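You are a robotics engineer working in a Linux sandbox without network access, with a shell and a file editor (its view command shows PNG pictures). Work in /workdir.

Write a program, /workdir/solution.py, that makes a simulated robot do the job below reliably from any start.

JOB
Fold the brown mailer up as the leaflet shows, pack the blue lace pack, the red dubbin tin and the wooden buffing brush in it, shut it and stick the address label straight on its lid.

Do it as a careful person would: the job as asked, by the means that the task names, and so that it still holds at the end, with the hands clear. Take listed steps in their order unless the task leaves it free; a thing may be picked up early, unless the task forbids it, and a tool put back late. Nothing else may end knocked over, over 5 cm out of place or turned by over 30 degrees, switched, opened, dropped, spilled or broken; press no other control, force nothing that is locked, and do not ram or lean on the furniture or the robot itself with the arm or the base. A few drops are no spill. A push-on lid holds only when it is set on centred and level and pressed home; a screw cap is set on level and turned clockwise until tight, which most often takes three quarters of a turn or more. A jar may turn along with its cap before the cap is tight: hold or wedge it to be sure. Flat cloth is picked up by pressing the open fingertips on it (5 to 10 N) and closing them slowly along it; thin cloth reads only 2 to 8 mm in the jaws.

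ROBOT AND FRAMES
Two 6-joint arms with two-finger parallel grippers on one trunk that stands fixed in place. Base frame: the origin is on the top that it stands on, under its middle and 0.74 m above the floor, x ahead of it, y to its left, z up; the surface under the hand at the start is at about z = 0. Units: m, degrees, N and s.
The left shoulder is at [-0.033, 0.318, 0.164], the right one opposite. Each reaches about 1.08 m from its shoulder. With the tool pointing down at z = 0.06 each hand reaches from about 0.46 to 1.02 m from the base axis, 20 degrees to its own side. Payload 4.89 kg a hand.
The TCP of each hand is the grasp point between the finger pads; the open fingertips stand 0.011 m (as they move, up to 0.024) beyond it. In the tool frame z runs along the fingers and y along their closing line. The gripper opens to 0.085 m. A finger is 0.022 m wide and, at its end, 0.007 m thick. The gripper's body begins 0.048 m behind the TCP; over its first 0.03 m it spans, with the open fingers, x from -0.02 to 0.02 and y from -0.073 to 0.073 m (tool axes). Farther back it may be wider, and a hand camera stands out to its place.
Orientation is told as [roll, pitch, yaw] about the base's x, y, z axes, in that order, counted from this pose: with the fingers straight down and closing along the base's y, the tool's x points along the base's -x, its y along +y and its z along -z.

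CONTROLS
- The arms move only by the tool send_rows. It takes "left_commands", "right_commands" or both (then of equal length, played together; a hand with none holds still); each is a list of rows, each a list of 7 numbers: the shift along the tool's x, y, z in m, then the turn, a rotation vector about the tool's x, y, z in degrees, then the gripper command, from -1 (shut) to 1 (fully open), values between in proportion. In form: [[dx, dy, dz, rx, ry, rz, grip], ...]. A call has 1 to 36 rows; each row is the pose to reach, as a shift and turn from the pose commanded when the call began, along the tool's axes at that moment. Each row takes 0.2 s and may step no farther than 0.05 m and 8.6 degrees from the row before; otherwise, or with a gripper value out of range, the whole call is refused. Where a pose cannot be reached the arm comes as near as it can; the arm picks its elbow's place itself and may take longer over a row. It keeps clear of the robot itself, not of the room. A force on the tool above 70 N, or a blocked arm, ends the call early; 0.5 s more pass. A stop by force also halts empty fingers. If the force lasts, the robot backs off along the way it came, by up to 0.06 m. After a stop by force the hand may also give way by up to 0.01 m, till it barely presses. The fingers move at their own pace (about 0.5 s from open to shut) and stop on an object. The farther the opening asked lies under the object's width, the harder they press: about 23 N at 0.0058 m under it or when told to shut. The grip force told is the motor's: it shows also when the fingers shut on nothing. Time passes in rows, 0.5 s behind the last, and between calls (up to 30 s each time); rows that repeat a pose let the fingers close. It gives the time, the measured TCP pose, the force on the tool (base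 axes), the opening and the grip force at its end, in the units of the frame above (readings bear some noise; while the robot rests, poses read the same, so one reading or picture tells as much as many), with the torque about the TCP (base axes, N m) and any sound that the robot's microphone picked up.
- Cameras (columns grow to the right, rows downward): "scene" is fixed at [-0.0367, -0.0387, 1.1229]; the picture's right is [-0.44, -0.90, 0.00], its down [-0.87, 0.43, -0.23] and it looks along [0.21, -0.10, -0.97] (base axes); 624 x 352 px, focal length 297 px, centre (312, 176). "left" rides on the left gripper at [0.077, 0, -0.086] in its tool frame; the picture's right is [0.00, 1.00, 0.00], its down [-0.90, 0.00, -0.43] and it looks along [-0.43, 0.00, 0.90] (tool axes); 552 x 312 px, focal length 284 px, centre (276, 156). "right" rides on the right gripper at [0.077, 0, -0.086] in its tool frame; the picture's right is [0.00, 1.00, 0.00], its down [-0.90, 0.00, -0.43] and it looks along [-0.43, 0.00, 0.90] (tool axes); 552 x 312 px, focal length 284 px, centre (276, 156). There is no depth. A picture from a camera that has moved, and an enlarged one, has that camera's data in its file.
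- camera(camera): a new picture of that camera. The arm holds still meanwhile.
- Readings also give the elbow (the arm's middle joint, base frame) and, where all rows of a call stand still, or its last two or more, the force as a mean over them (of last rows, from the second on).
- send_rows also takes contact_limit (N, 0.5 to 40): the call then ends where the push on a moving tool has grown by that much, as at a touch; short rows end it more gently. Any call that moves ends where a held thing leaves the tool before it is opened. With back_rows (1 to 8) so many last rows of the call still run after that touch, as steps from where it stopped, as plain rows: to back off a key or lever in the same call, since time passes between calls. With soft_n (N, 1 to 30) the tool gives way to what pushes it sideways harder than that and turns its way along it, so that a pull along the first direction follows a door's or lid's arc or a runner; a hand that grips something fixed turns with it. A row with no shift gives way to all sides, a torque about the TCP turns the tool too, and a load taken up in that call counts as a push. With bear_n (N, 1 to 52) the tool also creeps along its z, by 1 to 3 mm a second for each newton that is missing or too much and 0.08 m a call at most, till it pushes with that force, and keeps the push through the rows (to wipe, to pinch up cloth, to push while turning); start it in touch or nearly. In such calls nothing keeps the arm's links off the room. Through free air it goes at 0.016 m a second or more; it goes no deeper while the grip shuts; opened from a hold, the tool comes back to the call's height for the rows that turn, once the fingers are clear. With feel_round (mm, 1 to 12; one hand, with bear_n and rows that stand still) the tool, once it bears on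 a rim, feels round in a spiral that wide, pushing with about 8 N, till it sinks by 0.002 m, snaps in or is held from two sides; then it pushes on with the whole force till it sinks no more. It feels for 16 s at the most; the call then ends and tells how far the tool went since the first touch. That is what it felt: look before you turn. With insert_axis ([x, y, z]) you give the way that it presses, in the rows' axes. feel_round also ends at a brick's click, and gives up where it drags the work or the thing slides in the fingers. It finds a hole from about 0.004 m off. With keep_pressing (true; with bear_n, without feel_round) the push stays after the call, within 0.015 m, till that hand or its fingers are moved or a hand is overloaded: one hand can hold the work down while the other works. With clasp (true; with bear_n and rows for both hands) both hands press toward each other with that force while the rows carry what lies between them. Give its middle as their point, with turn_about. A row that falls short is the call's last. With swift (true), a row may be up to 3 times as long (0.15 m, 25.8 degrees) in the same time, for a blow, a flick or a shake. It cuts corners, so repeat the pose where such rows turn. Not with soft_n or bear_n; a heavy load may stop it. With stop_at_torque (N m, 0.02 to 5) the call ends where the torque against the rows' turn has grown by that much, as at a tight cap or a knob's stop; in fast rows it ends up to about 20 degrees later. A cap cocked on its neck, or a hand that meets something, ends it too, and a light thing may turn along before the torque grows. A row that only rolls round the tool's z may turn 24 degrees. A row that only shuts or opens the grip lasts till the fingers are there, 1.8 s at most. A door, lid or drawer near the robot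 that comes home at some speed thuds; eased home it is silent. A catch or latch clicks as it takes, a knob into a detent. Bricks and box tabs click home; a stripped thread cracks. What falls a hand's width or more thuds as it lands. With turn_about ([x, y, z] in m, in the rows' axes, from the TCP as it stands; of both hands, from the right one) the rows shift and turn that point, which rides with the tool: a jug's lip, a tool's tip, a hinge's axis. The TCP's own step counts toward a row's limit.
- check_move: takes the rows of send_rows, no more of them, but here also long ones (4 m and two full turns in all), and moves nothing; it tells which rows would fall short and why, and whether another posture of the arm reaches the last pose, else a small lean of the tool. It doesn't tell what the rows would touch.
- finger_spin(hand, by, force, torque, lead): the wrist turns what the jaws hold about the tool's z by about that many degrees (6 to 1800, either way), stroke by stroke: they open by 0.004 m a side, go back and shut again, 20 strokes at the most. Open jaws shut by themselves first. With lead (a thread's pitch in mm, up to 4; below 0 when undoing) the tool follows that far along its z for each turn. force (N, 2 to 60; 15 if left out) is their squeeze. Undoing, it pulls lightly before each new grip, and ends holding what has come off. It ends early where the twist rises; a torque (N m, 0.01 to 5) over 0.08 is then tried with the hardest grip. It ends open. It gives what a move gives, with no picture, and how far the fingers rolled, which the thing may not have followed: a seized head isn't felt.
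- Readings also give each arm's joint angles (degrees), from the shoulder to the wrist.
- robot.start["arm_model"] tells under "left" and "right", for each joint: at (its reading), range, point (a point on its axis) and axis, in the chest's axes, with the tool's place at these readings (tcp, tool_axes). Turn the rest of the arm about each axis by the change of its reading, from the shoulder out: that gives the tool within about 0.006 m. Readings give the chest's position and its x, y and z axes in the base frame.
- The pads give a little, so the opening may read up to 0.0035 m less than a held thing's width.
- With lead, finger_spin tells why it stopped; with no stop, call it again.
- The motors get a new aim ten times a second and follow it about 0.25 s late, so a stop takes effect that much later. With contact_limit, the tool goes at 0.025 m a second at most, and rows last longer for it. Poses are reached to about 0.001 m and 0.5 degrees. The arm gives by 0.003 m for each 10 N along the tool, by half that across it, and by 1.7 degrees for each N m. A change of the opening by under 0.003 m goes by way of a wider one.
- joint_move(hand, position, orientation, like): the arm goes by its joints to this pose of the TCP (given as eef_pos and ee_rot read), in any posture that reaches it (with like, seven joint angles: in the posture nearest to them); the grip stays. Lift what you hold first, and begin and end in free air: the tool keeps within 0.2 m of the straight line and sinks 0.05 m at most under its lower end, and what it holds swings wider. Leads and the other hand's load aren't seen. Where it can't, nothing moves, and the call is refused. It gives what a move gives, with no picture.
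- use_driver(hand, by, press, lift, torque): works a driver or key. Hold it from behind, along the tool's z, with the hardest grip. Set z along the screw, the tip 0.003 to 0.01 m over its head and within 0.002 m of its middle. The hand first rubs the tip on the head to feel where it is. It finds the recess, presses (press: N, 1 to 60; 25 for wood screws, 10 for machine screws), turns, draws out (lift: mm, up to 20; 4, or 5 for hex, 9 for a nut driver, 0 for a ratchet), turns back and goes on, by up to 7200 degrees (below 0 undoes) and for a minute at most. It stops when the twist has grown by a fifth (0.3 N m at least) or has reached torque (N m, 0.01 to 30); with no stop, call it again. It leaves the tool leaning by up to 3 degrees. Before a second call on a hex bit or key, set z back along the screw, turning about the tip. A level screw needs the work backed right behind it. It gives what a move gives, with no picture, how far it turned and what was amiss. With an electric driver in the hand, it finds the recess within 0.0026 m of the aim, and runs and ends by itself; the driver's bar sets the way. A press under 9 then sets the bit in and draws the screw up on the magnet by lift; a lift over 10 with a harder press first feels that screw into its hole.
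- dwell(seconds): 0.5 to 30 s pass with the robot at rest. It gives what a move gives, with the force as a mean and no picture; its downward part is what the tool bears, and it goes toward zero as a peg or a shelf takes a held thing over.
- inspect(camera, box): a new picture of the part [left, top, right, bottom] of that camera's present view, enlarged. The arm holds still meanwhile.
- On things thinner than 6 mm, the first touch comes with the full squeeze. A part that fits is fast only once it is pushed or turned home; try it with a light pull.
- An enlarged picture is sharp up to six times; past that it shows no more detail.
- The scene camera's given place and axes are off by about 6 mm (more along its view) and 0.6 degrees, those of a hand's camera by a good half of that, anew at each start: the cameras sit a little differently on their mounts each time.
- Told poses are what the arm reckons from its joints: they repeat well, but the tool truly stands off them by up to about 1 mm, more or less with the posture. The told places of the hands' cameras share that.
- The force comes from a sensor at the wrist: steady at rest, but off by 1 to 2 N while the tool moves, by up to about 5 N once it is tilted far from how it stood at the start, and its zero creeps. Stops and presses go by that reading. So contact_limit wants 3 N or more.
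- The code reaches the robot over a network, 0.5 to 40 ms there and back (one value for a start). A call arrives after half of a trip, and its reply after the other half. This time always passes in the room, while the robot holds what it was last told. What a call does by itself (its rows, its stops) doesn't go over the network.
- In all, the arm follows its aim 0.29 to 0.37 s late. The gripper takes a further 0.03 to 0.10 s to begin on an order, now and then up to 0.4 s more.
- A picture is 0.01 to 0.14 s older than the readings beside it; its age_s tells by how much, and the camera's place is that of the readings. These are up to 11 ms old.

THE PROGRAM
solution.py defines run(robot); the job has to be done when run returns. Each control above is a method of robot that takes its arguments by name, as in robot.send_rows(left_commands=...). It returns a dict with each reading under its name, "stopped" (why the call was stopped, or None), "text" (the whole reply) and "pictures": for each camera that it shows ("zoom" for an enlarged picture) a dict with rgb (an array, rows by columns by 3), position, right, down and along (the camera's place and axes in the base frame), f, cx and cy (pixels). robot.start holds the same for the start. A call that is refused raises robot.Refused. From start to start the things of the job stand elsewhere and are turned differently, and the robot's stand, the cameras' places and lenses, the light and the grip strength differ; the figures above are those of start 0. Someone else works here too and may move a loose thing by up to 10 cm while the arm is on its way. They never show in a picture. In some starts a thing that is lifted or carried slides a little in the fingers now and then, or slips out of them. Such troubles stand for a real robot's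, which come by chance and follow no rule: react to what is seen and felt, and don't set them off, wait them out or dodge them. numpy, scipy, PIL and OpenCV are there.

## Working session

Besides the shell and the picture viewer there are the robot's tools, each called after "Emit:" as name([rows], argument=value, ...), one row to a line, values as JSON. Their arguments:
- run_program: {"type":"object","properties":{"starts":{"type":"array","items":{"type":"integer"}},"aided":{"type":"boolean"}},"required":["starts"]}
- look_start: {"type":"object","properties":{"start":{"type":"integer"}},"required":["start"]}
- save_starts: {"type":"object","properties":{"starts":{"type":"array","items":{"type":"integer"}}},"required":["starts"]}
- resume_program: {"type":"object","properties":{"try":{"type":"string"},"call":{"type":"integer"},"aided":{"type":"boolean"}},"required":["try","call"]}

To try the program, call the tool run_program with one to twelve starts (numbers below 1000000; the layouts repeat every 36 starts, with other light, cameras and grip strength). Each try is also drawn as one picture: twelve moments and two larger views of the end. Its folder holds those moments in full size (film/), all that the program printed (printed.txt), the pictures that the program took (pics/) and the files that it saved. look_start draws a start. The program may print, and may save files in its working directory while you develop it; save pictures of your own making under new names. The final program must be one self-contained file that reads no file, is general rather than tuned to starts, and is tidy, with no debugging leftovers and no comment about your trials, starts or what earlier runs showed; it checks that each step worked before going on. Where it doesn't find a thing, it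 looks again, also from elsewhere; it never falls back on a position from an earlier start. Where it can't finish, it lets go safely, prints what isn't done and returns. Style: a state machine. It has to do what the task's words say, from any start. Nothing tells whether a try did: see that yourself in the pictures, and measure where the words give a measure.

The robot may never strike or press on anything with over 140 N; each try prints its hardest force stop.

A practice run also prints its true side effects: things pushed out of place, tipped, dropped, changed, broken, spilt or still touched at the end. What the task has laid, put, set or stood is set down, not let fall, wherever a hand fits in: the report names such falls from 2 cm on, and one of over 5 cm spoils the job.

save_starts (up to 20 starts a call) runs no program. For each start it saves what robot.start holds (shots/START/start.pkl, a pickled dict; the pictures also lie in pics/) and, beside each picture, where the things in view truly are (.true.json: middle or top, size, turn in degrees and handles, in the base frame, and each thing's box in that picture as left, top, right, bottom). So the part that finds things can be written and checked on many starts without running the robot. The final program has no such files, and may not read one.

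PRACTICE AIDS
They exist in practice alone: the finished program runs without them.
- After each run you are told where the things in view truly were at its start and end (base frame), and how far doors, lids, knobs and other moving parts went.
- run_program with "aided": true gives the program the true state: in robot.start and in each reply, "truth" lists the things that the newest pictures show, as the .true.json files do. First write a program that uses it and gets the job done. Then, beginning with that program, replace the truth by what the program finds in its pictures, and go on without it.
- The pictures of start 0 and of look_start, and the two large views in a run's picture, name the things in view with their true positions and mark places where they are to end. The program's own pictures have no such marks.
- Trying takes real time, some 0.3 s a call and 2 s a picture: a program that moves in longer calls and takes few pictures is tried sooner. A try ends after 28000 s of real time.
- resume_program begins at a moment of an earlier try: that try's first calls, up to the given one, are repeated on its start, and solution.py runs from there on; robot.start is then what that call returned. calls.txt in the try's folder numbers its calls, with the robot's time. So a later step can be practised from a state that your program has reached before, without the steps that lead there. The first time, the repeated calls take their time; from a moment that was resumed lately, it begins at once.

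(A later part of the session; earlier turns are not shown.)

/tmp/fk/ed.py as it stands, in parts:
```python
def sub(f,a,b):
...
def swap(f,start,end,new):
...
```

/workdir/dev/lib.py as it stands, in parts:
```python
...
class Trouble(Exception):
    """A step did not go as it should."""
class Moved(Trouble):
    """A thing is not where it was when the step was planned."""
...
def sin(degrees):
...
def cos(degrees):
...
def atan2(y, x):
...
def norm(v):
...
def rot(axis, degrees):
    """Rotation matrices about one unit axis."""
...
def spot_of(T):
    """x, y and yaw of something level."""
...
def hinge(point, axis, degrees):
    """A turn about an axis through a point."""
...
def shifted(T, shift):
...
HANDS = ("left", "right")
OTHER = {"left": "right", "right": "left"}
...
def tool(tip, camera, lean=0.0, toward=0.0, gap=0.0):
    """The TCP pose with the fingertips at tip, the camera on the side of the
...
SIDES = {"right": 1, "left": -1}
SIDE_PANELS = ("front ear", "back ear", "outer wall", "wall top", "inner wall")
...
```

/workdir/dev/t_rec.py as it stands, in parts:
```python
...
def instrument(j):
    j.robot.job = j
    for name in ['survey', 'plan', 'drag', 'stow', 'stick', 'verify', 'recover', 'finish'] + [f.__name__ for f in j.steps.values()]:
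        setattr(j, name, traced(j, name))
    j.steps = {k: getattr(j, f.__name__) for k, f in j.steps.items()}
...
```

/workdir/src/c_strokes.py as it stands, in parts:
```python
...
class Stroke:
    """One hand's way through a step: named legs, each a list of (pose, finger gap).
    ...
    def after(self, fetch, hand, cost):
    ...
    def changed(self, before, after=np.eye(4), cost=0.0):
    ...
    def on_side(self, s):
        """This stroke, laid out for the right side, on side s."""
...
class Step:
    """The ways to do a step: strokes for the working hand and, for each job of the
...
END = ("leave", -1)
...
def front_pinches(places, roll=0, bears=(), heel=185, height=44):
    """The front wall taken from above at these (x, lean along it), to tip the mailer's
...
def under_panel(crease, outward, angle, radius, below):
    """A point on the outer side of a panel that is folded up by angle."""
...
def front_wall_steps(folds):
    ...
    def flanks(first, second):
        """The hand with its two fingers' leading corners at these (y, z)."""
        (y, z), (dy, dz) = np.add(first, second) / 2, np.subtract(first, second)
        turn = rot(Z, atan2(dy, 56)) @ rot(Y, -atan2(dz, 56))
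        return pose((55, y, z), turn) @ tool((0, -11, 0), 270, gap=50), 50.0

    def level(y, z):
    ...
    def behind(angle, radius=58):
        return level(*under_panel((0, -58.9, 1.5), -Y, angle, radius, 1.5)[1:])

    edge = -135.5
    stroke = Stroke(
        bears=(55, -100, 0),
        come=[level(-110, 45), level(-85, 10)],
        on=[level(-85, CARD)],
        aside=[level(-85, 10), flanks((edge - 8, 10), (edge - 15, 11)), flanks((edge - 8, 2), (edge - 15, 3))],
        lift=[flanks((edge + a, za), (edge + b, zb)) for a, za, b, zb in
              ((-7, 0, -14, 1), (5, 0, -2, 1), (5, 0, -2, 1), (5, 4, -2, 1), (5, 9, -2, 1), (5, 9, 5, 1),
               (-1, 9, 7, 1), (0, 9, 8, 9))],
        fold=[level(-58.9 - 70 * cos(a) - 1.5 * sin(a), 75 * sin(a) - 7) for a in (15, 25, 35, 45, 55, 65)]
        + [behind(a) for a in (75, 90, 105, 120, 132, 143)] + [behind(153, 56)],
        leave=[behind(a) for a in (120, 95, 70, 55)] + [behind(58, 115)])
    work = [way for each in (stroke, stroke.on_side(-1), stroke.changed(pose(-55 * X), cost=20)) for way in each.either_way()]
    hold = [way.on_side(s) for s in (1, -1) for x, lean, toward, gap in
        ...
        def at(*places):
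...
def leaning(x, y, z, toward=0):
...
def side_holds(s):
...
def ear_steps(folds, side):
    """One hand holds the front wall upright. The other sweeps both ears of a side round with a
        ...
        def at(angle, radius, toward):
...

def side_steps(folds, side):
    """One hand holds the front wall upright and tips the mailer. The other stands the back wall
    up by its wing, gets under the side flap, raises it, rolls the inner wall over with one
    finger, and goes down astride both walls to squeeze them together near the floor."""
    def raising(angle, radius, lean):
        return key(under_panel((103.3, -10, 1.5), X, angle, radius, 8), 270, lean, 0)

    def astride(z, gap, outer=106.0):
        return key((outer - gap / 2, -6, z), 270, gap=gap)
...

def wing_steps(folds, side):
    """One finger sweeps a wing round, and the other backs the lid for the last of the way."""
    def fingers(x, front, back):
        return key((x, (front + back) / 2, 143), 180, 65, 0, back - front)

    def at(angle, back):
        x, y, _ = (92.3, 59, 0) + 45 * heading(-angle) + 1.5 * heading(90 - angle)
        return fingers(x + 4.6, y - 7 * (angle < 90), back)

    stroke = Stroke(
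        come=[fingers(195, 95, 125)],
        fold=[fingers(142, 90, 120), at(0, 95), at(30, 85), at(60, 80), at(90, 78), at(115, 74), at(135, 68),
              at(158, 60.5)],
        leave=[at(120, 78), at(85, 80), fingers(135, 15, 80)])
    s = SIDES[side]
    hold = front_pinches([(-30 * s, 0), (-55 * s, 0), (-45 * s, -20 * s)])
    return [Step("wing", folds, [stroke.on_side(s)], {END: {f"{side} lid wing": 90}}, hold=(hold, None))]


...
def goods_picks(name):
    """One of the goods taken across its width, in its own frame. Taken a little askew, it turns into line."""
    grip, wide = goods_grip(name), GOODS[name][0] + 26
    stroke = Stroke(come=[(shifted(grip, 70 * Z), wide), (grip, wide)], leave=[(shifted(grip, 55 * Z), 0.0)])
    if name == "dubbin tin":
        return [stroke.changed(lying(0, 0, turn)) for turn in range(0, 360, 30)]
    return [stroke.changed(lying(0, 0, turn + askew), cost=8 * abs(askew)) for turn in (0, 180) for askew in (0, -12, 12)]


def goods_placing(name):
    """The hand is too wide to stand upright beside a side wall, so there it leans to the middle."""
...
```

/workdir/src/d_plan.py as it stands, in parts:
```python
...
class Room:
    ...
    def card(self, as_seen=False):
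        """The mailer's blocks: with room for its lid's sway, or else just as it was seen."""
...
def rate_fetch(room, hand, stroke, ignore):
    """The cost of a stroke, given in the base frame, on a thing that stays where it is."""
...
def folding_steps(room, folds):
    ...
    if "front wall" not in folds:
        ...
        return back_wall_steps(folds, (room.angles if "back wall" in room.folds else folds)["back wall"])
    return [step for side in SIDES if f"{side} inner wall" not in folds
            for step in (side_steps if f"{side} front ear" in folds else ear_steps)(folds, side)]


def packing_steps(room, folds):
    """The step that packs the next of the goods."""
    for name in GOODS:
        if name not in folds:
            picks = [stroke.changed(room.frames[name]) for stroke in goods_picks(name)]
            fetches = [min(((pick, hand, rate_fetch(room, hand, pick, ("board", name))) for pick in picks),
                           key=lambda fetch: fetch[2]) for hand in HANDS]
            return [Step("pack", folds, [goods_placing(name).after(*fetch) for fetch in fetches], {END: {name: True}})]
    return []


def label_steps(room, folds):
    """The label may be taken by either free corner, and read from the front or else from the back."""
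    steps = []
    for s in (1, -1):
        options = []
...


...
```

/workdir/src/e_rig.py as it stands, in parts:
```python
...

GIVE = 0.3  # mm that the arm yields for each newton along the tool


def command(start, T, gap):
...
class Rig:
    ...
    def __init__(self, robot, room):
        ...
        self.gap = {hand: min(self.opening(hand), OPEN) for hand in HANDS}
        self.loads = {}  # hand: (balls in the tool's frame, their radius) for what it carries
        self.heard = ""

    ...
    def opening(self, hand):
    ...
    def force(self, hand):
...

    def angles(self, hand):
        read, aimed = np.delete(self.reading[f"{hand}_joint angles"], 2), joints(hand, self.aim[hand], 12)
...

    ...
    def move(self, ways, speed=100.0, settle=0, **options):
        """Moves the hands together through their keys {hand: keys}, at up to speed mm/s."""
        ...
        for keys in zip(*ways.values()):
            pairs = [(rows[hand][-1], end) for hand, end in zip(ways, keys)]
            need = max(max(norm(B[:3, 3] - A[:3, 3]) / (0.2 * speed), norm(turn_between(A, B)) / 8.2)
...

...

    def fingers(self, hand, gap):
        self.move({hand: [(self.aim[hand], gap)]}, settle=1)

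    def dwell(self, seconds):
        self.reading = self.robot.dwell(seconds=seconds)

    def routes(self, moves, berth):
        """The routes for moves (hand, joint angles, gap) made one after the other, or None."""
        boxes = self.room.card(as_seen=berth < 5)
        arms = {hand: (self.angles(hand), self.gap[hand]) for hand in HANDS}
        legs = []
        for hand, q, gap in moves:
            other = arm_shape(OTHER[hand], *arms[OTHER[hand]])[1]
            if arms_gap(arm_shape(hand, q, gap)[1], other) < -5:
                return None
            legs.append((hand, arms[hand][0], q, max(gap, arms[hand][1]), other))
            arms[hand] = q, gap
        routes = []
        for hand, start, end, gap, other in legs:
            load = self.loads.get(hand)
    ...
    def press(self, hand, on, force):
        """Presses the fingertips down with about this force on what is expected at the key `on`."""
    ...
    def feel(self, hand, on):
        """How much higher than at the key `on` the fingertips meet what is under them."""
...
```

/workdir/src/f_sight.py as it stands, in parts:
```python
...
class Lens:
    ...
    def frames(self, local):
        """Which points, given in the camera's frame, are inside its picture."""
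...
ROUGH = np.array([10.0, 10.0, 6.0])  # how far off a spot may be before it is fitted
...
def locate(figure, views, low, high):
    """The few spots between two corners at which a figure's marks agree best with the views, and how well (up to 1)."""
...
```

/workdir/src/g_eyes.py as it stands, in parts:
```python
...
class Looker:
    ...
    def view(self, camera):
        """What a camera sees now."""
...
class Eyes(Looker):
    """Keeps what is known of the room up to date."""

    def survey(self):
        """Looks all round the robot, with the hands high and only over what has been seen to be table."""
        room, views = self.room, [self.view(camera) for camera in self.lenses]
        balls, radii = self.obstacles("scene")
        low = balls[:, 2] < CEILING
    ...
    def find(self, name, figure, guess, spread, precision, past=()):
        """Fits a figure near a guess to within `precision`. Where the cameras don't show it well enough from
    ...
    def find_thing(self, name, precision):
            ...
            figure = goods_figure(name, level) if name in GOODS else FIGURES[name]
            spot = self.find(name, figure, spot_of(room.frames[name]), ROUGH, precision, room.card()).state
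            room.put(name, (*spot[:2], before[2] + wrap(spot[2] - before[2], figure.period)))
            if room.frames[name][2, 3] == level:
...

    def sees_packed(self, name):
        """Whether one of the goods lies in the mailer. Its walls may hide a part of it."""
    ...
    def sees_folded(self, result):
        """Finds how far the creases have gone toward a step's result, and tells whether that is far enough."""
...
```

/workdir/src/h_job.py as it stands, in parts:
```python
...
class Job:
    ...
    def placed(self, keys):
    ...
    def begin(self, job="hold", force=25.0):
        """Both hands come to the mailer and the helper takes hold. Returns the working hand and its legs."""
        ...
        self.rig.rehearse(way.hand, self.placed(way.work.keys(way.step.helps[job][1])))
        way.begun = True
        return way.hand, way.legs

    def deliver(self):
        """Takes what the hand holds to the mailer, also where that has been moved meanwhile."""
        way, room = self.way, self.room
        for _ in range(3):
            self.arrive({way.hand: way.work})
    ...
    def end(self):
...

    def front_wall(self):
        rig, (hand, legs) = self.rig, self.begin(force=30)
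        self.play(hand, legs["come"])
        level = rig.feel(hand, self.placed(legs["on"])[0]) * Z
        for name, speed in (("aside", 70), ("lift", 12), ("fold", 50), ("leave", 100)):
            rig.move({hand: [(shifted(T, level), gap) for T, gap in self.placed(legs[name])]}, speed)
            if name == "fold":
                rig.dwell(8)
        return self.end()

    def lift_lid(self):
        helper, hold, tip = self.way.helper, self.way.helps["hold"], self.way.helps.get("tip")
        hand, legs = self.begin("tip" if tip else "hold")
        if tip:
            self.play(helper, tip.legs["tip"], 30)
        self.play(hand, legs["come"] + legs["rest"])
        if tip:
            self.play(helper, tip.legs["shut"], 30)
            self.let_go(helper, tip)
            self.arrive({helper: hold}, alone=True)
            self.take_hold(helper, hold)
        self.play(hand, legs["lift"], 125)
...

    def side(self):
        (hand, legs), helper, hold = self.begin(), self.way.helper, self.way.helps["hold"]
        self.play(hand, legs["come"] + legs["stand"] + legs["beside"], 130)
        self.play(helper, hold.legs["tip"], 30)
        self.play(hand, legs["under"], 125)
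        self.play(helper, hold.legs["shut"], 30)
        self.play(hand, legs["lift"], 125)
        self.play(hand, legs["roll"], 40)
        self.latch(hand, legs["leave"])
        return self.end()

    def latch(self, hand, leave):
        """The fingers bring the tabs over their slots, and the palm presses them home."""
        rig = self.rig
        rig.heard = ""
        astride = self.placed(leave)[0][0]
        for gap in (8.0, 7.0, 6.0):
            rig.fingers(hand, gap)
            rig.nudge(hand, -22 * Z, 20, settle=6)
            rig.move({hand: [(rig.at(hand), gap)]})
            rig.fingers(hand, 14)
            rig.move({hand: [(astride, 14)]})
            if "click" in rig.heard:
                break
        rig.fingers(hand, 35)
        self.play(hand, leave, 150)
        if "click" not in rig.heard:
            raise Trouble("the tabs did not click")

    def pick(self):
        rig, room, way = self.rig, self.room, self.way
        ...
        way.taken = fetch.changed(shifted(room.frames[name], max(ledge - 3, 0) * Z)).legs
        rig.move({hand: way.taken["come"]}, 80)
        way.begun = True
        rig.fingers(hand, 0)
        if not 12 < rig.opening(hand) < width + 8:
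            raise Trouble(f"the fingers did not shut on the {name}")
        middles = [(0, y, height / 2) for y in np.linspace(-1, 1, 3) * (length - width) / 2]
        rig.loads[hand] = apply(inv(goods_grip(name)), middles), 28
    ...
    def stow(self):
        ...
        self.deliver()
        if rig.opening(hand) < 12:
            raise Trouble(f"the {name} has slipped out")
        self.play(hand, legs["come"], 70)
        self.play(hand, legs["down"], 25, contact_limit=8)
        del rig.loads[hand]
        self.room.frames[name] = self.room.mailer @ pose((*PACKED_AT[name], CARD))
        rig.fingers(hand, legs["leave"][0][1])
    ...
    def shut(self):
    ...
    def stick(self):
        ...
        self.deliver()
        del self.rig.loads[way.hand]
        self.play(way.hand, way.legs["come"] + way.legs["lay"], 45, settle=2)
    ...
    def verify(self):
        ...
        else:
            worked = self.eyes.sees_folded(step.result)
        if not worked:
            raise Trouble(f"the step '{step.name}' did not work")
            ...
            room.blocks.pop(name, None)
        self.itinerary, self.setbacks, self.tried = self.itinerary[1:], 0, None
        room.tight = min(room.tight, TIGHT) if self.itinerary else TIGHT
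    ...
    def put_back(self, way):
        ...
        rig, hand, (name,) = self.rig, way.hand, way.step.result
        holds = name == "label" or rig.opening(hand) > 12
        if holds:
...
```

```bash
cd /workdir/dev; cat t_peel.py | head -30; cat ed.py; python - <<'E'
from ed import *
# ---- front wall
sub('c_strokes.py','''        turn = rot(Z, atan2(dy, 56)) @ rot(Y, -atan2(dz, 56))''','''        turn = rot(Z, -atan2(dy, 56)) @ rot(Y, atan2(dz, 56))''')
sub('c_strokes.py','''        aside=[level(-85, 10), flanks((edge - 8, 10), (edge - 15, 11)), flanks((edge - 8, 2), (edge - 15, 3))],''',
'''        off=[level(-85, 10)],
        aside=[flanks((edge - 8, 10), (edge - 15, 11)), flanks((edge - 8, 2), (edge - 15, 3))],''')
swap('h_job.py','    def front_wall(self):','    def lift_lid','''    def front_wall(self):
        def play(name, speed):
            rig.move({hand: [(shifted(T, shift), gap) for T, gap in self.placed(legs[name])]}, speed)

        rig, (hand, legs) = self.rig, self.begin(force=42)
        self.play(hand, legs["come"])
        inward, shift = self.room.mailer[:3, 1], rig.feel(hand, self.placed(legs["on"])[0]) * Z
        play("off", 70)
        for _ in range(4):
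            shift += 0.7 * inward - 0.5 * Z
            play("aside", 70)
            free = rig.force(hand)
            play("lift", 12)
            if (free - rig.force(hand)) @ inward > 4:
                break
        play("fold", 50)
        rig.dwell(8)
        play("leave", 100)
        return self.end()

''')
# ---- side
swap('c_strokes.py','def side_steps(folds, side):','def wing_steps','''def side_steps(folds, side, raised):
    """One hand holds the front wall upright and tips the mailer. The other stands the back wall up by its
    wing, gets under the side flap, raises it and rolls the inner wall over with one finger. A flap that
    is already `raised` and curled is taken from astride instead. The fingers rise a little as they squeeze
    the two walls together, so that the tabs do not jam on the floor."""
    def raising(angle, radius, lean):
        return key(under_panel((103.3, -10, 1.5), X, angle, radius, 8), 270, lean, 0)

    def astride(z, gap, outer=106.0, wall=90):
        return hinge((103.3, 0, 1.5), Y, 90 - wall) @ tool((outer - gap / 2, -6, z), 270, gap=gap), gap

    def rolling(angle, outer):
        x, z = 96.6 - 48 * sin(angle) + 1.5 * cos(angle), 78.5 + 48 * cos(angle) + 1.5 * sin(angle)
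        return astride(z, outer - x, outer)

    s, second = SIDES[side], f"{OTHER[side]} inner wall" in folds
    if raised < 25:
        lifting = dict(
            come=[leaning(215, 0, 70)]
            + [leaning(*place) for place in ((205, 135, 120), (143, 135, 136), (143, 60, 140), (200, 55, 135))
               if not second] + [leaning(295, -10, 70), leaning(288, -10, 10)],
            under=[leaning(243, -10, 10), raising(14, 140, 45)],
            lift=[raising(a, 143 - a / 5, 55 - a / 2) for a in (28, 42, 56, 70, 84, 96)],
            curl=[rolling(25, 105), rolling(50, 112), rolling(75, 112), rolling(95, 109)])
    else:
        lifting = dict(come=[astride(150, 84, 118, raised), astride(68, 84, 118, raised)],
                       lift=[astride(68, 74, 106, a) for a in np.linspace(raised, 90, 6)], curl=[])
    stroke = Stroke(
        bears=(90, 0, 0), **lifting,
        roll=[rolling(a, 106) for a in (115, 135, 150, 158)] + [astride(26, 32)],
        squeeze=[astride(z, gap) for z, gap in ((26, 28), (27, 24), (28, 20), (29, 16), (30, 12))],
        home=[astride(7, 12)],
        leave=[key((100, -6, z), 270, gap=30) for z in (26, 110)])
    changes = {("lift", k): {f"{side} outer wall": max(a, raised)} for k, a in ((0, 20), (2, 56), (5, 90))}
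    changes[END] = {f"{side} {name}": 90 for name in SIDE_PANELS}
    roll, foot, heel = (9, 95, 105) if second else (7, 200, 185)
    tip = front_pinches(side_holds(s), roll * s, [(-foot * s, 0, 0)], heel)
    return [Step("side", folds, [stroke.on_side(s)], changes, hold=(tip, None))]


''')
sub('d_plan.py','''    return [step for side in SIDES if f"{side} inner wall" not in folds
            for step in (side_steps if f"{side} front ear" in folds else ear_steps)(folds, side)]''',
'''    return [step for side in SIDES if f"{side} inner wall" not in folds
            for step in (side_steps(folds, side, room.angles.get(f"{side} outer wall", 0))
                         if f"{side} front ear" in folds else ear_steps(folds, side))]''')
swap('h_job.py','    def side(self):','    def pick','''    def side(self):
        (hand, legs), helper, hold = self.begin(), self.way.helper, self.way.helps["hold"]
        self.rig.heard = ""
        self.play(hand, legs["come"], 130)
        if "under" in legs:
            self.play(helper, hold.legs["tip"], 30)
            self.play(hand, legs["under"], 125)
            self.play(helper, hold.legs["shut"], 30)
        self.play(hand, legs["lift"], 125)
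        self.play(hand, legs["curl"] + legs["roll"], 40)
        return self.latch

    def latch(self):
        """The fingers bring the tabs over their slots, and the palm presses them home."""
        rig, hand, legs = self.rig, self.way.hand, self.way.legs
        for gap in (8.0, 6.0, 4.0):
            self.play(hand, legs["squeeze"], 10)
            rig.fingers(hand, gap)
            rig.press(hand, (self.placed(legs["home"])[0][0], gap), 28)
            rig.move({hand: [(rig.at(hand), gap)]})
            rig.fingers(hand, 30)
            self.play(hand, legs["leave"][:1])
            if "click" in rig.heard:
                break
        self.play(hand, legs["leave"][1:], 150)
        return self.end()

''')
sub('h_job.py','''            worked = self.eyes.sees_folded(step.result)
''','''            worked = self.eyes.sees_folded(step.result) and (step.name != "side" or "click" in self.rig.heard)
''')
# ---- gentle grip
sub('e_rig.py','''        self.loads = {}  # hand''','''        self.shut = dict.fromkeys(HANDS, 0.0)  # the gap that is asked for where a key has none
        self.loads = {}  # hand''')
sub('e_rig.py','''    def angles(self, hand):''','''    def squeeze(self, hand):
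        return self.reading[f"{hand}_grip_force"]

    def angles(self, hand):''')
sub('e_rig.py','''            pairs = [(rows[hand][-1], end) for hand, end in zip(ways, keys)]''','''            pairs = [(rows[hand][-1], (T, gap or self.shut[hand])) for hand, (T, gap) in zip(ways, keys)]''')
sub('e_rig.py','''    def fingers(self, hand, gap):
        self.move({hand: [(self.aim[hand], gap)]}, settle=1)
''','''    def fingers(self, hand, gap):
        self.shut[hand] = 0.0
        self.move({hand: [(self.aim[hand], gap)]}, settle=1)

    def grip(self, hand, width):
        """Shuts the fingers, firmly but no harder, on something at most this wide. Returns whether they hold it."""
        gap = width + 2.0
        while gap > 10:
            self.gap[hand] = gap = gap - (2 if self.squeeze(hand) > 4 else 3.5)
            self.fingers(hand, gap)
            if self.squeeze(hand) > FIRM:
                self.shut[hand] = gap
                return True
        return False

    def unload(self, hand):
        self.shut[hand] = 0.0
        del self.loads[hand]
''')
sub('e_rig.py','''GIVE = 0.3  # mm that the arm yields for each newton along the tool
''','''GIVE = 0.3  # mm that the arm yields for each newton along the tool
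FIRM = 16.0  # N of grip that hold the goods; the full grip may crush them
''')
sub('e_rig.py','''        self.shut[hand] = 0.0
        self.move({hand: [(self.aim[hand], gap)]}, settle=1)''','''        self.move({hand: [(self.aim[hand], gap)]}, settle=1)''')
sub('h_job.py','''        rig.move({hand: way.taken["come"]}, 80)
        way.begun = True
        rig.fingers(hand, 0)
        if not 12 < rig.opening(hand) < width + 8:
            raise Trouble(f"the fingers did not shut on the {name}")
''','''        way.begun = True
        rig.move({hand: way.taken["come"][:-1]}, 80)
        if rig.move({hand: way.taken["come"][-1:]}, 20, contact_limit=7) or not self.eyes.sees_in_place(name, hand):
            raise Moved(f"the {name} is not between the fingers")
        if not rig.grip(hand, width):
            raise Trouble(f"the fingers did not shut on the {name}")
''')
sub('h_job.py','''        if rig.opening(hand) < 12:
            raise Trouble(f"the {name} has slipped out")''','''        if rig.squeeze(hand) < 3:
            raise Trouble(f"the {name} has slipped out")''')
sub('h_job.py','''        del rig.loads[hand]
        self.room.frames''','''        rig.unload(hand)
        self.room.frames''')
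sub('h_job.py','''        del self.rig.loads[way.hand]''','''        self.rig.unload(way.hand)''')
sub('h_job.py','''        holds = name == "label" or rig.opening(hand) > 12''','''        holds = rig.squeeze(hand) > 3''')
sub('h_job.py','''        del rig.loads[hand]
        if name in GOODS''','''        rig.unload(hand)
        if name in GOODS''')
sub('c_strokes.py','''Stroke(come=[(shifted(grip, 70 * Z), wide), (grip, wide)], leave''','''Stroke(come=[(shifted(grip, up * Z), wide) for up in (70, 25, 0)], leave''')
swap('d_plan.py','def packing_steps','def label_steps','''def packing_steps(room, folds):
    """The step that packs the next of the goods, or a later one if that lies in its way."""
    steps = []
    for name in (name for name in GOODS if name not in folds):
        picks = [stroke.changed(room.frames[name]) for stroke in goods_picks(name)]
        fetches = [min(((pick, hand, rate_fetch(room, hand, pick, ("board", name, *folds))) for pick in picks),
                       key=lambda fetch: fetch[2]) for hand in HANDS]
        steps = [Step("pack", folds, [goods_placing(name).after(*fetch) for fetch in fetches], {END: {name: True}})]
        if any(np.isfinite(cost) for _, _, cost in fetches):
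            break
    return steps


''')
sub('g_eyes.py','''    def sees_packed(self, name):''','''    def sees_in_place(self, name, hand):
        """Whether one of the goods still lies where it did, as a hand astride it sees it."""
        spot = spot_of(self.room.frames[name])[:2]
        (found, _), *_ = locate(self.seen_as[name], [self.view(hand)], spot - 60, spot + 60)
        return norm(found[:2] - spot) < 13

    def sees_packed(self, name):''')
sub('g_eyes.py','''            spot = self.find(name, figure, spot_of(room.frames[name]), ROUGH, precision, room.card()).state
''','''            fit = self.find(name, figure, spot_of(room.frames[name]), ROUGH, precision, room.card())
            spot, self.seen_as[name] = fit.state, fit.figure
''')
sub('g_eyes.py','''    """Keeps what is known of the room up to date."""
''','''    """Keeps what is known of the room up to date."""

    def __init__(self, rig, room):
        super().__init__(rig, room)
        self.seen_as = {}  # the figure by which a thing was last found
''')
E
sed -i "s/'drag', 'stow', 'stick',/'drag', 'latch', 'stow', 'stick',/" t_rec.py; ./build.sh; sed -n '/^class Fit/,$p' ../src/f_sight.py; grep -n "def \|^class " aid.py
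```

```text
D={6: ([[-90.0, -1025.0], [720.0, 975.0]], [[-1000.0, -1050.0], [745.0, 1000.0]], {'leaflet': [484.2, -267.3, -94.0], 'board': [105.0, -721.0, 153.0], 'feeder': [116.5, 55.5, -78.0], 'lace pack': [146.0, -641.0, -121.0], 'dubbin tin': [101.0, -719.0, -125.0], 'buffing brush': [64.0, -801.0, -114.0]}, [169.0, -240.0, 131.0]), 13: ([[-90.0, -1025.0], [720.0, 975.0]], [[-1000.0, -1050.0], [745.0, 1000.0]], {'leaflet': [488.1, -296.4, -88.0], 'board': [131.0, -743.0, 41.0], 'feeder': [114.0, 91.0, -83.0], 'lace pack': [190.0, -811.0, 127.0], 'dubbin tin': [135.0, -740.0, 123.0], 'buffing brush': [72.0, -675.0, 134.0]}, [199.0, -214.0, -157.0]), 23: ([[-90.0, -925.0], [720.0, 1075.0]], [[-1000.0, -950.0], [745.0, 1100.0]], {'leaflet': [453.7, -181.7, -83.0], 'board': [359.0, -559.0, -23.0], 'feeder': [133.2, 188.2, -122.0], 'lace pack': [324.0, -642.0, 63.0], 'dubbin tin': [364.0, -561.0, 59.0], 'buffing brush': [395.0, -476.0, 70.0]}, [70.0, -220.0, -87.0]), 24: ([[-90.0, -1025.0], [720.0, 975.0]], [[-1000.0, -1050.0], [745.0, 1000.0]], {'leaflet': [485.1, -273.0, -87.0], 'board': [86.0, -739.0, 8.0], 'feeder': [109.0, 101.0, -101.0], 'lace pack': [99.0, -828.0, 94.0], 'dubbin tin': [91.0, -738.0, 90.0], 'buffing brush': [73.0, -650.0, 101.0]}, [303.0, -341.0, 96.0]), 22: ([[-140.0, -975.0], [670.0, 1025.0]], [[-1000.0, -1000.0], [695.0, 1050.0]], {'leaflet': [449.1, -198.6, -92.0], 'board': [165.0, -619.0, 95.0], 'feeder': [66.0, 147.0, -89.0], 'lace pack': [255.0, -612.0, -179.0], 'dubbin tin': [165.0, -615.0, 177.0], 'buffing brush': [76.0, -627.0, -172.0]}, [102.0, -204.0, -113.0]), 0: ([[-90.0, -925.0], [720.0, 1075.0]], [[-1000.0, -950.0], [745.0, 1100.0]], {'leaflet': [492.1, -178.4, -88.0], 'board': [379.0, -535.0, -61.0], 'feeder': [124.1, 176.0, -111.0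], 'lace pack': [301.0, -579.0, 25.0], 'dubbin tin': [382.0, -539.0, 21.0], 'buffing brush': [458.0, -491.0, 32.0]}, [133.0, -193.0, -74.0]), 27: ([[-90.0, -1025.0], [720.0, 975.0]], [[-1000.0, -1050.0], [745.0, 1000.0]], {'leaflet': [497.4, -286.6, -95.0], 'board': [246.0, -688.0, 94.0], 'feeder': [74.8, 103.5, -86.0], 'lace pack': [336.0, -682.0, 180.0], 'dubbin tin': [246.0, -683.0, 176.0], 'buffing brush': [156.0, -695.0, -173.0]}, [266.0, -340.0, 131.0])}

CASES={6:[('right',-1,45,90,50,(0,2)),('right',-1,45,-90,62,(0,0))],13:[('left',-1,15,90,38,(2,-2))],23:[('right',1,0,90,50,(0,-2))],24:[('right',-1,30,-90,50,(2,0))],22:[('left',-1,0,90,62,(0,1))],0:[('left',-1,-25,-90,38,(-2,2))],27:[('right',1,-50,90,50,(0,0))]}
def run(robot):
    R=Spy(robot); room=Room(); rig=Rig(R,room)
    n=min(D,key=lambda n:spot_distance(np.array(D[n][3]),spot_of(true_pose('brown mailer'))))
    room.table,room.walls=np.array(D[n][0]),np.array(D[n][1]); room.put('mailer',D[n][3])
    for k in sorted(D[n][2],key=lambda k:k!='board'): room.put(k,D[n][2][k])
    hand,s,aside,camera,bend,off=CASES[n][-1 if robot.start['pictures']['scene']['f']!=F6 else 0]
    L=room.frames['label']; peel=label_peel(aside,camera,bend).on_side(s).changed(L@pose((*off,0)))
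    rig.travel({hand:peel.keys()}); V=lambda v:','.join('%.0f'%x for x in v); out='%s a%d b%d'%(n,aside,bend)
    for name,act in (('under',lambda:rig.move({hand:peel.legs['come'][:3]},60)),('come',lambda:rig.move({hand:peel.legs['come'][3:]},60)),('shut',lambda:rig.fingers(hand,0)),('peel',lambda:rig.move({hand:peel.legs['peel']},30)),('leave',lambda:rig.move({hand:peel.legs['leave']},80))):
        act(); out+=' |%s g%.1f F%s L%s'%(name,rig.opening(hand),V(L[:3,:3].T@rig.force(hand)),V(spot_of(inv(L)@true_pose('address label'))))
    print(out)
F6=363.2
def sub(f,a,b):
    f='/workdir/'+f; s=open(f).read(); assert s.count(a)>=1,(f,a); open(f,'w').write(s.replace(a,b))
def swap(f,start,end,new):
    f='/workdir/'+f; s=open(f).read(); i=s.index(start); j=s.index(end,i+1) if end else len(s); open(f,'w').write(s[:i]+new+s[j:])
class Fit:
    """A figure's state, fitted to the edges in some views from a guess that is good to about `spread`.
    `error` is what remains of that, and `shares` tells for each view how much of the outline was found in place."""

    def __init__(self, figure, views, guess, spread, reaches=(24, 16, 10, 6, 4, 3), lenses=()):
        self.figure, self.views, self.state, size = figure, views, np.array(guess, float), len(guess)
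        spreads = np.concatenate([spread, *(lens.spread for lens in lenses), *([view.lens.wobble] * 3 for view in views)])
        images, gone = [view.colour(figure.edge_colour) for view in views], np.zeros(len(spreads))
        self.radius = norm(figure.marks[:, :2] - figure.marks[:, :2].mean(0)).max()
        for reach in np.minimum(reaches, 4 + self.radius / 5):
            faces = figure.faces(self.state)
            motions = np.stack([np.vstack(figure.faces(self.state + nudge)) - np.vstack(faces)
                                for nudge in 0.01 * np.eye(size)], -1) / 0.01
            parts = []
            for k, (view, image) in enumerate(zip(views, images)):
                rows, local, normals, offsets = find_edges(view, image, faces, reach)
                across = np.column_stack([normals, -(normals * local[:, :2]).sum(1) / local[:, 2]])
                slopes = np.zeros((len(rows), len(spreads)))
                slopes[:, :size] = np.einsum("ni,nij->nj", across @ view.eye()[:3, :3].T, motions[rows])
                if view.lens in lenses:
                    first = size + 6 * lenses.index(view.lens)
                    slopes[:, first:first + 6] = -np.hstack([across, np.radians(np.cross(local, across))])
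                first = size + 6 * len(lenses) + 3 * k
                slopes[:, first:first + 3] = -across
                pixel = local[:, 2] / view.f
                parts.append((slopes, offsets * pixel, np.hypot(0.7, 0.5 * pixel), np.full(len(rows), k)))
            slopes, offsets, noise, view_of = map(np.concatenate, zip(*parts))
            found, offsets = np.isfinite(offsets), np.nan_to_num(offsets)
            misses = offsets
            for tolerance in np.geomspace(reach, 0.3, 7):
                weights = found / (1 + (misses / (noise + tolerance)) ** 2) ** 2 / (2.5 * noise) ** 2
                firmness = (slopes.T * weights) @ slopes + np.diag(spreads ** -2.0)
                change = np.linalg.solve(firmness, slopes.T @ (weights * offsets) - gone / spreads ** 2)
                misses = offsets - slopes @ change
            gone[:size + 6 * len(lenses)] += change[:size + 6 * len(lenses)]
            self.state += change[:size]
            for lens, shift in zip(lenses, change[size:size + 6 * len(lenses)].reshape(-1, 6)):
                lens.offset = lens.offset @ pose(shift[:3], Rotation.from_rotvec(shift[3:], degrees=True).as_matrix())
        good = found & (np.abs(misses) < 2.5 * noise)
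        self.error = np.sqrt(np.diag(inv(firmness)))[:size]
        self.counts = np.bincount(view_of, minlength=len(views))
        self.shares = np.bincount(view_of, good, len(views)) / np.maximum(self.counts, 1)
        self.share = good.sum() / max(len(good), 12)

    def is_sure(self):
        """Whether both the outline and the colour are where they should be."""
        marks = apply(lying(*self.state[:3]), self.figure.marks)
        tones = np.concatenate([sample(view.colour(self.figure.colour), view.pixels(marks)[0][None])[0][view.sees(marks)]
                                for view in self.views])
        return self.share > self.figure.least_share and tones.sum() > 0.4 * len(tones)

    def doubt(self):
        """How far off its spot may still be."""
        return norm(self.error[:3] * (1, 1, min(self.radius, 150) / 60 * (self.figure.period > 1)))

    def lead_over(self, other):
        """By how many pixels it agrees better with the views' colours than another fit does."""
        votes = colour_votes(self.views, self.figure.colour)
        mine, theirs = (fit.figure.faces(fit.state) for fit in (self, other))
        return sum((vote[..., 0] * (view.silhouette(mine) - view.silhouette(theirs))).sum()
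                   for view, vote in zip(self.views, votes))
10:class Spy:
12:    def __init__(self, robot):
16:    def note(self, r):
21:    def __getattr__(self, name):
22:        def call(**kw):
29:def true_pose(name, z=0):
34:def true_spot(n):
43:def fill_room(room):
50:def watch(job, spy):
52:    def log(r, hands, tag=''):
79:def keywise(rig, below=61):
82:    def each(ways, speed=100.0, **kw):Traceback (most recent call last):
  File "<stdin>", line 3, in <module>
  File "/workdir/dev/ed.py", line 2, in sub
    f='/workdir/'+f; s=open(f).read(); assert s.count(a)>=1,(f,a); open(f,'w').write(s.replace(a,b))
                       ~~~~^^^
FileNotFoundError: [Errno 2] No such file or directory: '/workdir/c_strokes.py'
```

```bash
cd /workdir/dev; sed -i "s#f='/workdir/'+f;#f='/workdir/'+(f if '/' in f else 'src/'+f);#" ed.py; ls -t /tmp/bash_jobs.$UID | head -3; d=$(ls -td /tmp/bash_jobs.$UID/* | sed -n 2p); ls -la $d
```

```text
ca4ebcc0e2d4
total 14588
drwxr-xr-x 3 agent agent    4096 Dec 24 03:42 .
drwxr-xr-x 8 agent agent    4096 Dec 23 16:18 ..
drwxr-xr-x 2 agent agent    4096 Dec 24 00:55 __pycache__
-rw-r--r-- 1 agent agent    3774 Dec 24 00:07 aid.py
-rwxr-xr-x 1 agent agent     259 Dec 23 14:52 build.sh
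-rw-r--r-- 1 agent agent    1376 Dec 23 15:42 cal.py
-rw-r--r-- 1 agent agent    1780 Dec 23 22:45 cal2.py
-rw-r--r-- 1 agent agent     912 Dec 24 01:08 calls.py
-rw-r--r-- 1 agent agent    3603 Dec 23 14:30 col.py
-rw-r--r-- 1 agent agent     335 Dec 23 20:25 d1.py
-rw-r--r-- 1 agent agent     927 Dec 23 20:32 d2.py
-rw-r--r-- 1 agent agent     783 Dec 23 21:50 d3.py
-rw-r--r-- 1 agent agent     620 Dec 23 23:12 d4.py
-rw-r--r-- 1 agent agent    1203 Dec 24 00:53 data.py
-rw-r--r-- 1 agent agent    2299 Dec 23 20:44 diag.py
-rw-r--r-- 1 agent agent    1079 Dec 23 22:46 drags.py
-rw-r--r-- 1 agent agent     331 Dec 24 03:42 ed.py
-rw-r--r-- 1 agent agent    3784 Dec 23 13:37 exp.py
-rw-r--r-- 1 agent agent     582 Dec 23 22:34 fail.py
-rw-r--r-- 1 agent agent    5154 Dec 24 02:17 fake.py
-rw-r--r-- 1 agent agent     780 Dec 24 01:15 fwmap.py
-rw-r--r-- 1 agent agent    1528 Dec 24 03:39 fws.py
-rw-r--r-- 1 agent agent    1147 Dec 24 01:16 fwv.py
-rw-r--r-- 1 agent agent    1583 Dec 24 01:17 fwv2.py
-rw-r--r-- 1 agent agent    2543 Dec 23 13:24 kin.py
-rw-r--r-- 1 agent agent     726 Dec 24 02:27 lab.py
-rw-r--r-- 1 agent agent    2229 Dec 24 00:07 layouts.py
-rw-r--r-- 1 agent agent  138114 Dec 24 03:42 lib.py
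-rw-r--r-- 1 agent agent    1078 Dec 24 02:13 lifts.py
-rw-r--r-- 1 agent agent    1532 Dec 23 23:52 maps.py
-rwxr-xr-x 1 agent agent      67 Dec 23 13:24 mk.sh
-rw-r--r-- 1 agent agent     383 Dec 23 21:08 mk_layouts.py
-rw-r--r-- 1 agent agent     445 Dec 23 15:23 mont.py
-rw-r--r-- 1 agent agent    1385 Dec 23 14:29 ortho.py
-rw-r--r-- 1 agent agent     946 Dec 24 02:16 peels.py
-rw-r--r-- 1 agent agent    1322 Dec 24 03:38 picks.py
-rw-r--r-- 1 agent agent    1225 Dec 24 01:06 pr.py
-rw-r--r-- 1 agent agent    1023 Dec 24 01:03 pr2.py
-rw-r--r-- 1 agent agent    2827 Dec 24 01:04 pr3.py
-rw-r--r-- 1 agent agent    1431 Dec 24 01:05 pr4.py
-rw-r--r-- 1 agent agent 8478663 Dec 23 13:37 probe.pkl
-rw-r--r-- 1 agent agent     685 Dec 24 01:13 probe.py
-rw-r--r-- 1 agent agent 6064520 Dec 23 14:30 probe2.pkl
-rw-r--r-- 1 agent agent    1272 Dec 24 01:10 rolls.py
-rw-r--r-- 1 agent agent     710 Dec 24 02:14 st.py
-rw-r--r-- 1 agent agent     967 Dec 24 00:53 stops.py
-rw-r--r-- 1 agent agent    1637 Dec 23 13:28 t1.py
-rw-r--r-- 1 agent agent      42 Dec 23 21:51 t_full.py
-rw-r--r-- 1 agent agent     937 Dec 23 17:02 t_head.py
-rw-r--r-- 1 agent agent     746 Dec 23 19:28 t_label.py
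-rw-r--r-- 1 agent agent   19942 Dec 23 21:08 t_layouts.py
-rw-r--r-- 1 agent agent    3604 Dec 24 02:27 t_peel.py
-rw-r--r-- 1 agent agent    2946 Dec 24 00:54 t_probe.py
-rw-r--r-- 1 agent agent    1811 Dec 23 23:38 t_push.py
-rw-r--r-- 1 agent agent    5657 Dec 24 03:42 t_rec.py
-rw-r--r-- 1 agent agent    1053 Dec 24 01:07 top.py
-rw-r--r-- 1 agent agent    1551 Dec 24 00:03 vm.py
-rw-r--r-- 1 agent agent    2297 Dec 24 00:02 vt.py
-rw-r--r-- 1 agent agent     920 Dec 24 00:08 why_route.py
```

```bash
cd /workdir/dev; cat > /tmp/e1.py <<'E'
from ed import *
sub('c_strokes.py','rot(Z, atan2(dy, 56)) @ rot(Y, -atan2(dz, 56))','rot(Z, -atan2(dy, 56)) @ rot(Y, atan2(dz, 56))')
sub('c_strokes.py','        aside=[level(-85, 10), flanks','        off=[level(-85, 10)],\n        aside=[flanks')
swap('h_job.py','    def front_wall(self):','    def lift_lid','''    def front_wall(self):
        def play(name, speed):
            rig.move({hand: [(shifted(T, shift), gap) for T, gap in self.placed(legs[name])]}, speed)

        rig, (hand, legs) = self.rig, self.begin(force=42)
        self.play(hand, legs["come"])
        inward, shift = self.room.mailer[:3, 1], rig.feel(hand, self.placed(legs["on"])[0]) * Z
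        play("off", 70)
        for _ in range(4):
            shift += 0.7 * inward - 0.5 * Z
            play("aside", 70)
            free = rig.force(hand)
            play("lift", 12)
            if (free - rig.force(hand)) @ inward > 4:
                break
        play("fold", 50)
        rig.dwell(8)
        play("leave", 100)
        return self.end()

''')
swap('c_strokes.py','def side_steps(folds, side):','def wing_steps','''def side_steps(folds, side, raised):
    """One hand holds the front wall upright and tips the mailer. The other stands the back wall up by its
    wing, gets under the side flap, raises it and rolls the inner wall over with one finger. A flap that
    is already `raised` and curled is taken from astride instead. The fingers rise a little as they squeeze
    the two walls together, so that the tabs do not jam on the floor."""
    def raising(angle, radius, lean):
        return key(under_panel((103.3, -10, 1.5), X, angle, radius, 8), 270, lean, 0)

    def astride(z, gap, outer=106.0, wall=90):
        return hinge((103.3, 0, 1.5), Y, 90 - wall) @ tool((outer - gap / 2, -6, z), 270, gap=gap), gap

    def rolling(angle, outer):
        x, z = 96.6 - 48 * sin(angle) + 1.5 * cos(angle), 78.5 + 48 * cos(angle) + 1.5 * sin(angle)
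        return astride(z, outer - x, outer)

    s, second = SIDES[side], f"{OTHER[side]} inner wall" in folds
    by_wing = [] if second else [(205, 135, 120), (143, 135, 136), (143, 60, 140), (200, 55, 135)]
    if raised < 25:
        lifting = dict(come=[leaning(*place) for place in ((215, 0, 70), *by_wing, (295, -10, 70), (288, -10, 10))],
                       under=[leaning(243, -10, 10), raising(14, 140, 45)],
                       lift=[raising(a, 143 - a / 5, 55 - a / 2) for a in (28, 42, 56, 70, 84, 96)],
                       curl=[rolling(25, 105), rolling(50, 112), rolling(75, 112), rolling(95, 109)])
    else:
        lifting = dict(come=[astride(z, 84, 118, raised) for z in (150, 68)],
                       lift=[astride(68, 74, 106, a) for a in np.linspace(raised, 90, 6)], curl=[])
    stroke = Stroke(bears=(90, 0, 0), **lifting,
                    roll=[rolling(a, 106) for a in (115, 135, 150, 158)] + [astride(26, 32)],
                    squeeze=[astride(z, gap) for z, gap in ((26, 28), (27, 24), (28, 20), (29, 16), (30, 12))],
                    home=[astride(7, 12)],
                    leave=[key((100, -6, z), 270, gap=30) for z in (26, 110)])
    changes = {("lift", k): {f"{side} outer wall": max(a, raised)} for k, a in ((0, 20), (2, 56), (5, 90))}
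    changes[END] = {f"{side} {name}": 90 for name in SIDE_PANELS}
    roll, foot, heel = (9, 95, 105) if second else (7, 200, 185)
    tip = front_pinches(side_holds(s), roll * s, [(-foot * s, 0, 0)], heel)
    return [Step("side", folds, [stroke.on_side(s)], changes, hold=(tip, None))]


''')
sub('d_plan.py','''(side_steps if f"{side} front ear" in folds else ear_steps)(folds, side)]''',
'''(side_steps(folds, side, room.angles.get(f"{side} outer wall", 0))
                         if f"{side} front ear" in folds else ear_steps(folds, side))]''')
swap('h_job.py','    def side(self):','    def pick','''    def side(self):
        (hand, legs), helper, hold = self.begin(), self.way.helper, self.way.helps["hold"]
        self.play(hand, legs["come"], 130)
        if "under" in legs:
            self.play(helper, hold.legs["tip"], 30)
            self.play(hand, legs["under"], 125)
            self.play(helper, hold.legs["shut"], 30)
        self.play(hand, legs["lift"], 125)
        self.play(hand, legs["curl"] + legs["roll"], 40)
        return self.latch

    def latch(self):
        """The fingers bring the tabs over their slots, and the palm presses them home."""
        rig, hand, legs = self.rig, self.way.hand, self.way.legs
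        for gap in (8.0, 6.0, 4.0):
            self.play(hand, legs["squeeze"], 10)
            rig.fingers(hand, gap)
            rig.press(hand, (self.placed(legs["home"])[0][0], gap), 28)
            rig.move({hand: [(rig.at(hand), gap)]})
            rig.fingers(hand, 30)
            self.play(hand, legs["leave"][:1])
            if "click" in rig.heard:
                break
        self.play(hand, legs["leave"][1:], 150)
        return self.end()

''')
sub('h_job.py','self.eyes.sees_folded(step.result)\n','self.eyes.sees_folded(step.result) and (step.name != "side" or "click" in self.rig.heard)\n')
sub('h_job.py','self.itinerary, self.setbacks, self.tried = self.itinerary[1:], 0, None','self.itinerary, self.setbacks, self.tried, self.rig.heard = self.itinerary[1:], 0, None, ""')
sub('e_rig.py','        self.loads = {}  # hand','''        self.shut = dict.fromkeys(HANDS, 0.0)  # the gap that is asked for where a key has none
        self.loads = {}  # hand''')
sub('e_rig.py','    def angles(self, hand):','''    def squeeze(self, hand):
        return self.reading[f"{hand}_grip_force"]

    def angles(self, hand):''')
sub('e_rig.py','[(rows[hand][-1], end) for hand, end in zip(ways, keys)]','[(rows[hand][-1], (T, gap or self.shut[hand])) for hand, (T, gap) in zip(ways, keys)]')
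sub('e_rig.py','    def dwell(self','''    def grip(self, hand, width):
        """Shuts the fingers, firmly but no harder, on something at most this wide. Returns whether they hold it."""
        gap = width + 2.0
        while gap > 10:
            self.gap[hand] = gap = gap - (2 if self.squeeze(hand) > 4 else 3.5)
            self.fingers(hand, gap)
            if self.squeeze(hand) > FIRM:
                self.shut[hand] = gap
                return True
        return False

    def unload(self, hand):
        self.shut[hand] = 0.0
        del self.loads[hand]

    def dwell(self''')
sub('e_rig.py','along the tool\n','along the tool\nFIRM = 16.0  # N of grip that hold the goods; the full grip may crush them\n')
swap('h_job.py','        rig.move({hand: way.taken["come"]}, 80)','            raise Trouble(f"the fingers did not shut','''        way.begun = True
        rig.move({hand: way.taken["come"][:-1]}, 80)
        if rig.move({hand: way.taken["come"][-1:]}, 20, contact_limit=7) or not self.eyes.sees_in_place(name, hand):
            raise Moved(f"the {name} is not between the fingers")
        if not rig.grip(hand, width):
''')
sub('h_job.py','if rig.opening(hand) < 12:','if rig.squeeze(hand) < 3:')
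sub('h_job.py','del rig.loads[hand]','rig.unload(hand)')
sub('h_job.py','del self.rig.loads[way.hand]','self.rig.unload(way.hand)')
sub('h_job.py','holds = name == "label" or rig.opening(hand) > 12','holds = rig.squeeze(hand) > 3')
sub('c_strokes.py','come=[(shifted(grip, 70 * Z), wide), (grip, wide)], leave','come=[(shifted(grip, up * Z), wide) for up in (70, 25, 0)], leave')
swap('d_plan.py','def packing_steps','def label_steps','''def packing_steps(room, folds):
    """The step that packs the first of the remaining goods that a hand can get at."""
    steps = []
    for name in (name for name in GOODS if name not in folds):
        picks = [stroke.changed(room.frames[name]) for stroke in goods_picks(name)]
        fetches = [min(((pick, hand, rate_fetch(room, hand, pick, ("board", name, *folds))) for pick in picks),
                       key=lambda fetch: fetch[2]) for hand in HANDS]
        steps = [Step("pack", folds, [goods_placing(name).after(*fetch) for fetch in fetches], {END: {name: True}})]
        if any(np.isfinite(cost) for _, _, cost in fetches):
            break
    return steps


''')
sub('g_eyes.py','    def sees_packed(self, name):','''    def sees_in_place(self, name, hand):
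        """Whether one of the goods still lies where it did, as a hand astride it sees it."""
        spot = spot_of(self.room.frames[name])[:2]
        (found, _), *_ = locate(self.seen_as[name], [self.view(hand)], spot - 60, spot + 60)
        return norm(found[:2] - spot) < 13

    def sees_packed(self, name):''')
sub('g_eyes.py','''spot = self.find(name, figure, spot_of(room.frames[name]), ROUGH, precision, room.card()).state
''','''fit = self.find(name, figure, spot_of(room.frames[name]), ROUGH, precision, room.card())
            spot, self.seen_as[name] = fit.state, fit.figure
''')
sub('g_eyes.py','''of the room up to date."""
''','''of the room up to date."""

    def __init__(self, rig, room):
        super().__init__(rig, room)
        self.seen_as = {}  # the figure by which a thing was last found
''')
E
python - < /tmp/e1.py && ./build.sh; sed -n 1,48p aid.py | grep -v "^$" | tail -28; grep -n "plan @" ../runs/085_start169/trace.txt | sed -n '14,22p'
```

```text
class Spy:
    """Passes calls on, and keeps the truth."""
    def __init__(self, robot):
        self.robot, self.start, self.Refused, self.calls, self.log = robot, robot.start, robot.Refused, 0, None
        self.note(robot.start)
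    def note(self, r):
        self.fresh = {t['name'].replace('brown mailer ', ''): t for t in (r.get('truth') or [])}
        TRUE.update(self.fresh)
        return r
    def __getattr__(self, name):
        def call(**kw):
            r = self.note(getattr(self.robot, name)(**kw)); self.calls += 1
            if self.log and name == 'send_rows': self.log(r, [h for h in HANDS if h + '_commands' in kw])
            return r
        return call
def true_pose(name, z=0):
    t = TRUE[name]
    return lying(t['centre'][0] * 1000, t['centre'][1] * 1000, t['yaw'], z)
def true_spot(n):
    if n == 'mailer': return spot_of(true_pose('brown mailer'))
    if n == 'leaflet': return spot_of(true_pose('mailer leaflet') @ pose((0, -96, 0)))
    if n == 'feeder': return spot_of(true_pose('label feeder') @ pose((0, -36.3, 0)))
    if n == 'board': return spot_of(true_pose('goods board'))
    if NAMES[n] in TRUE: return spot_of(true_pose(NAMES[n]) @ lying(0, 0, 90))
    return spot_of(true_pose('goods board') @ lying(0, 90 * (list(NAMES).index(n) - 1), 90))
def fill_room(room):
    for n in FIGURES: room.put(n, true_spot(n))
NAMES = {'lace pack': 'blue lace pack', 'dubbin tin': 'red dubbin tin', 'buffing brush': 'wooden buffing brush'}
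38:#258 t615 plan @109,-143,54 p0 c3
40:#267 t634 plan @289,-164,90 p3 c1
44:#295 t678 plan @287,-162,90 ERR(3,-0,0) p0 c4
46:#304 t698 plan @308,-79,78 ERR(4,-0,-0) p3 c0
50:#324 t735 plan @307,-82,78 p0 c3
52:#333 t755 plan @270,81,54 ERR(3,0,0) p3 c0
55:#355 t788 plan @270,81,54 ERR(3,-0,0) p2 c3
57:#366 t802 plan @310,102,90 p3 c3
59:#380 t832 plan @431,343,-90 p3 c0
```

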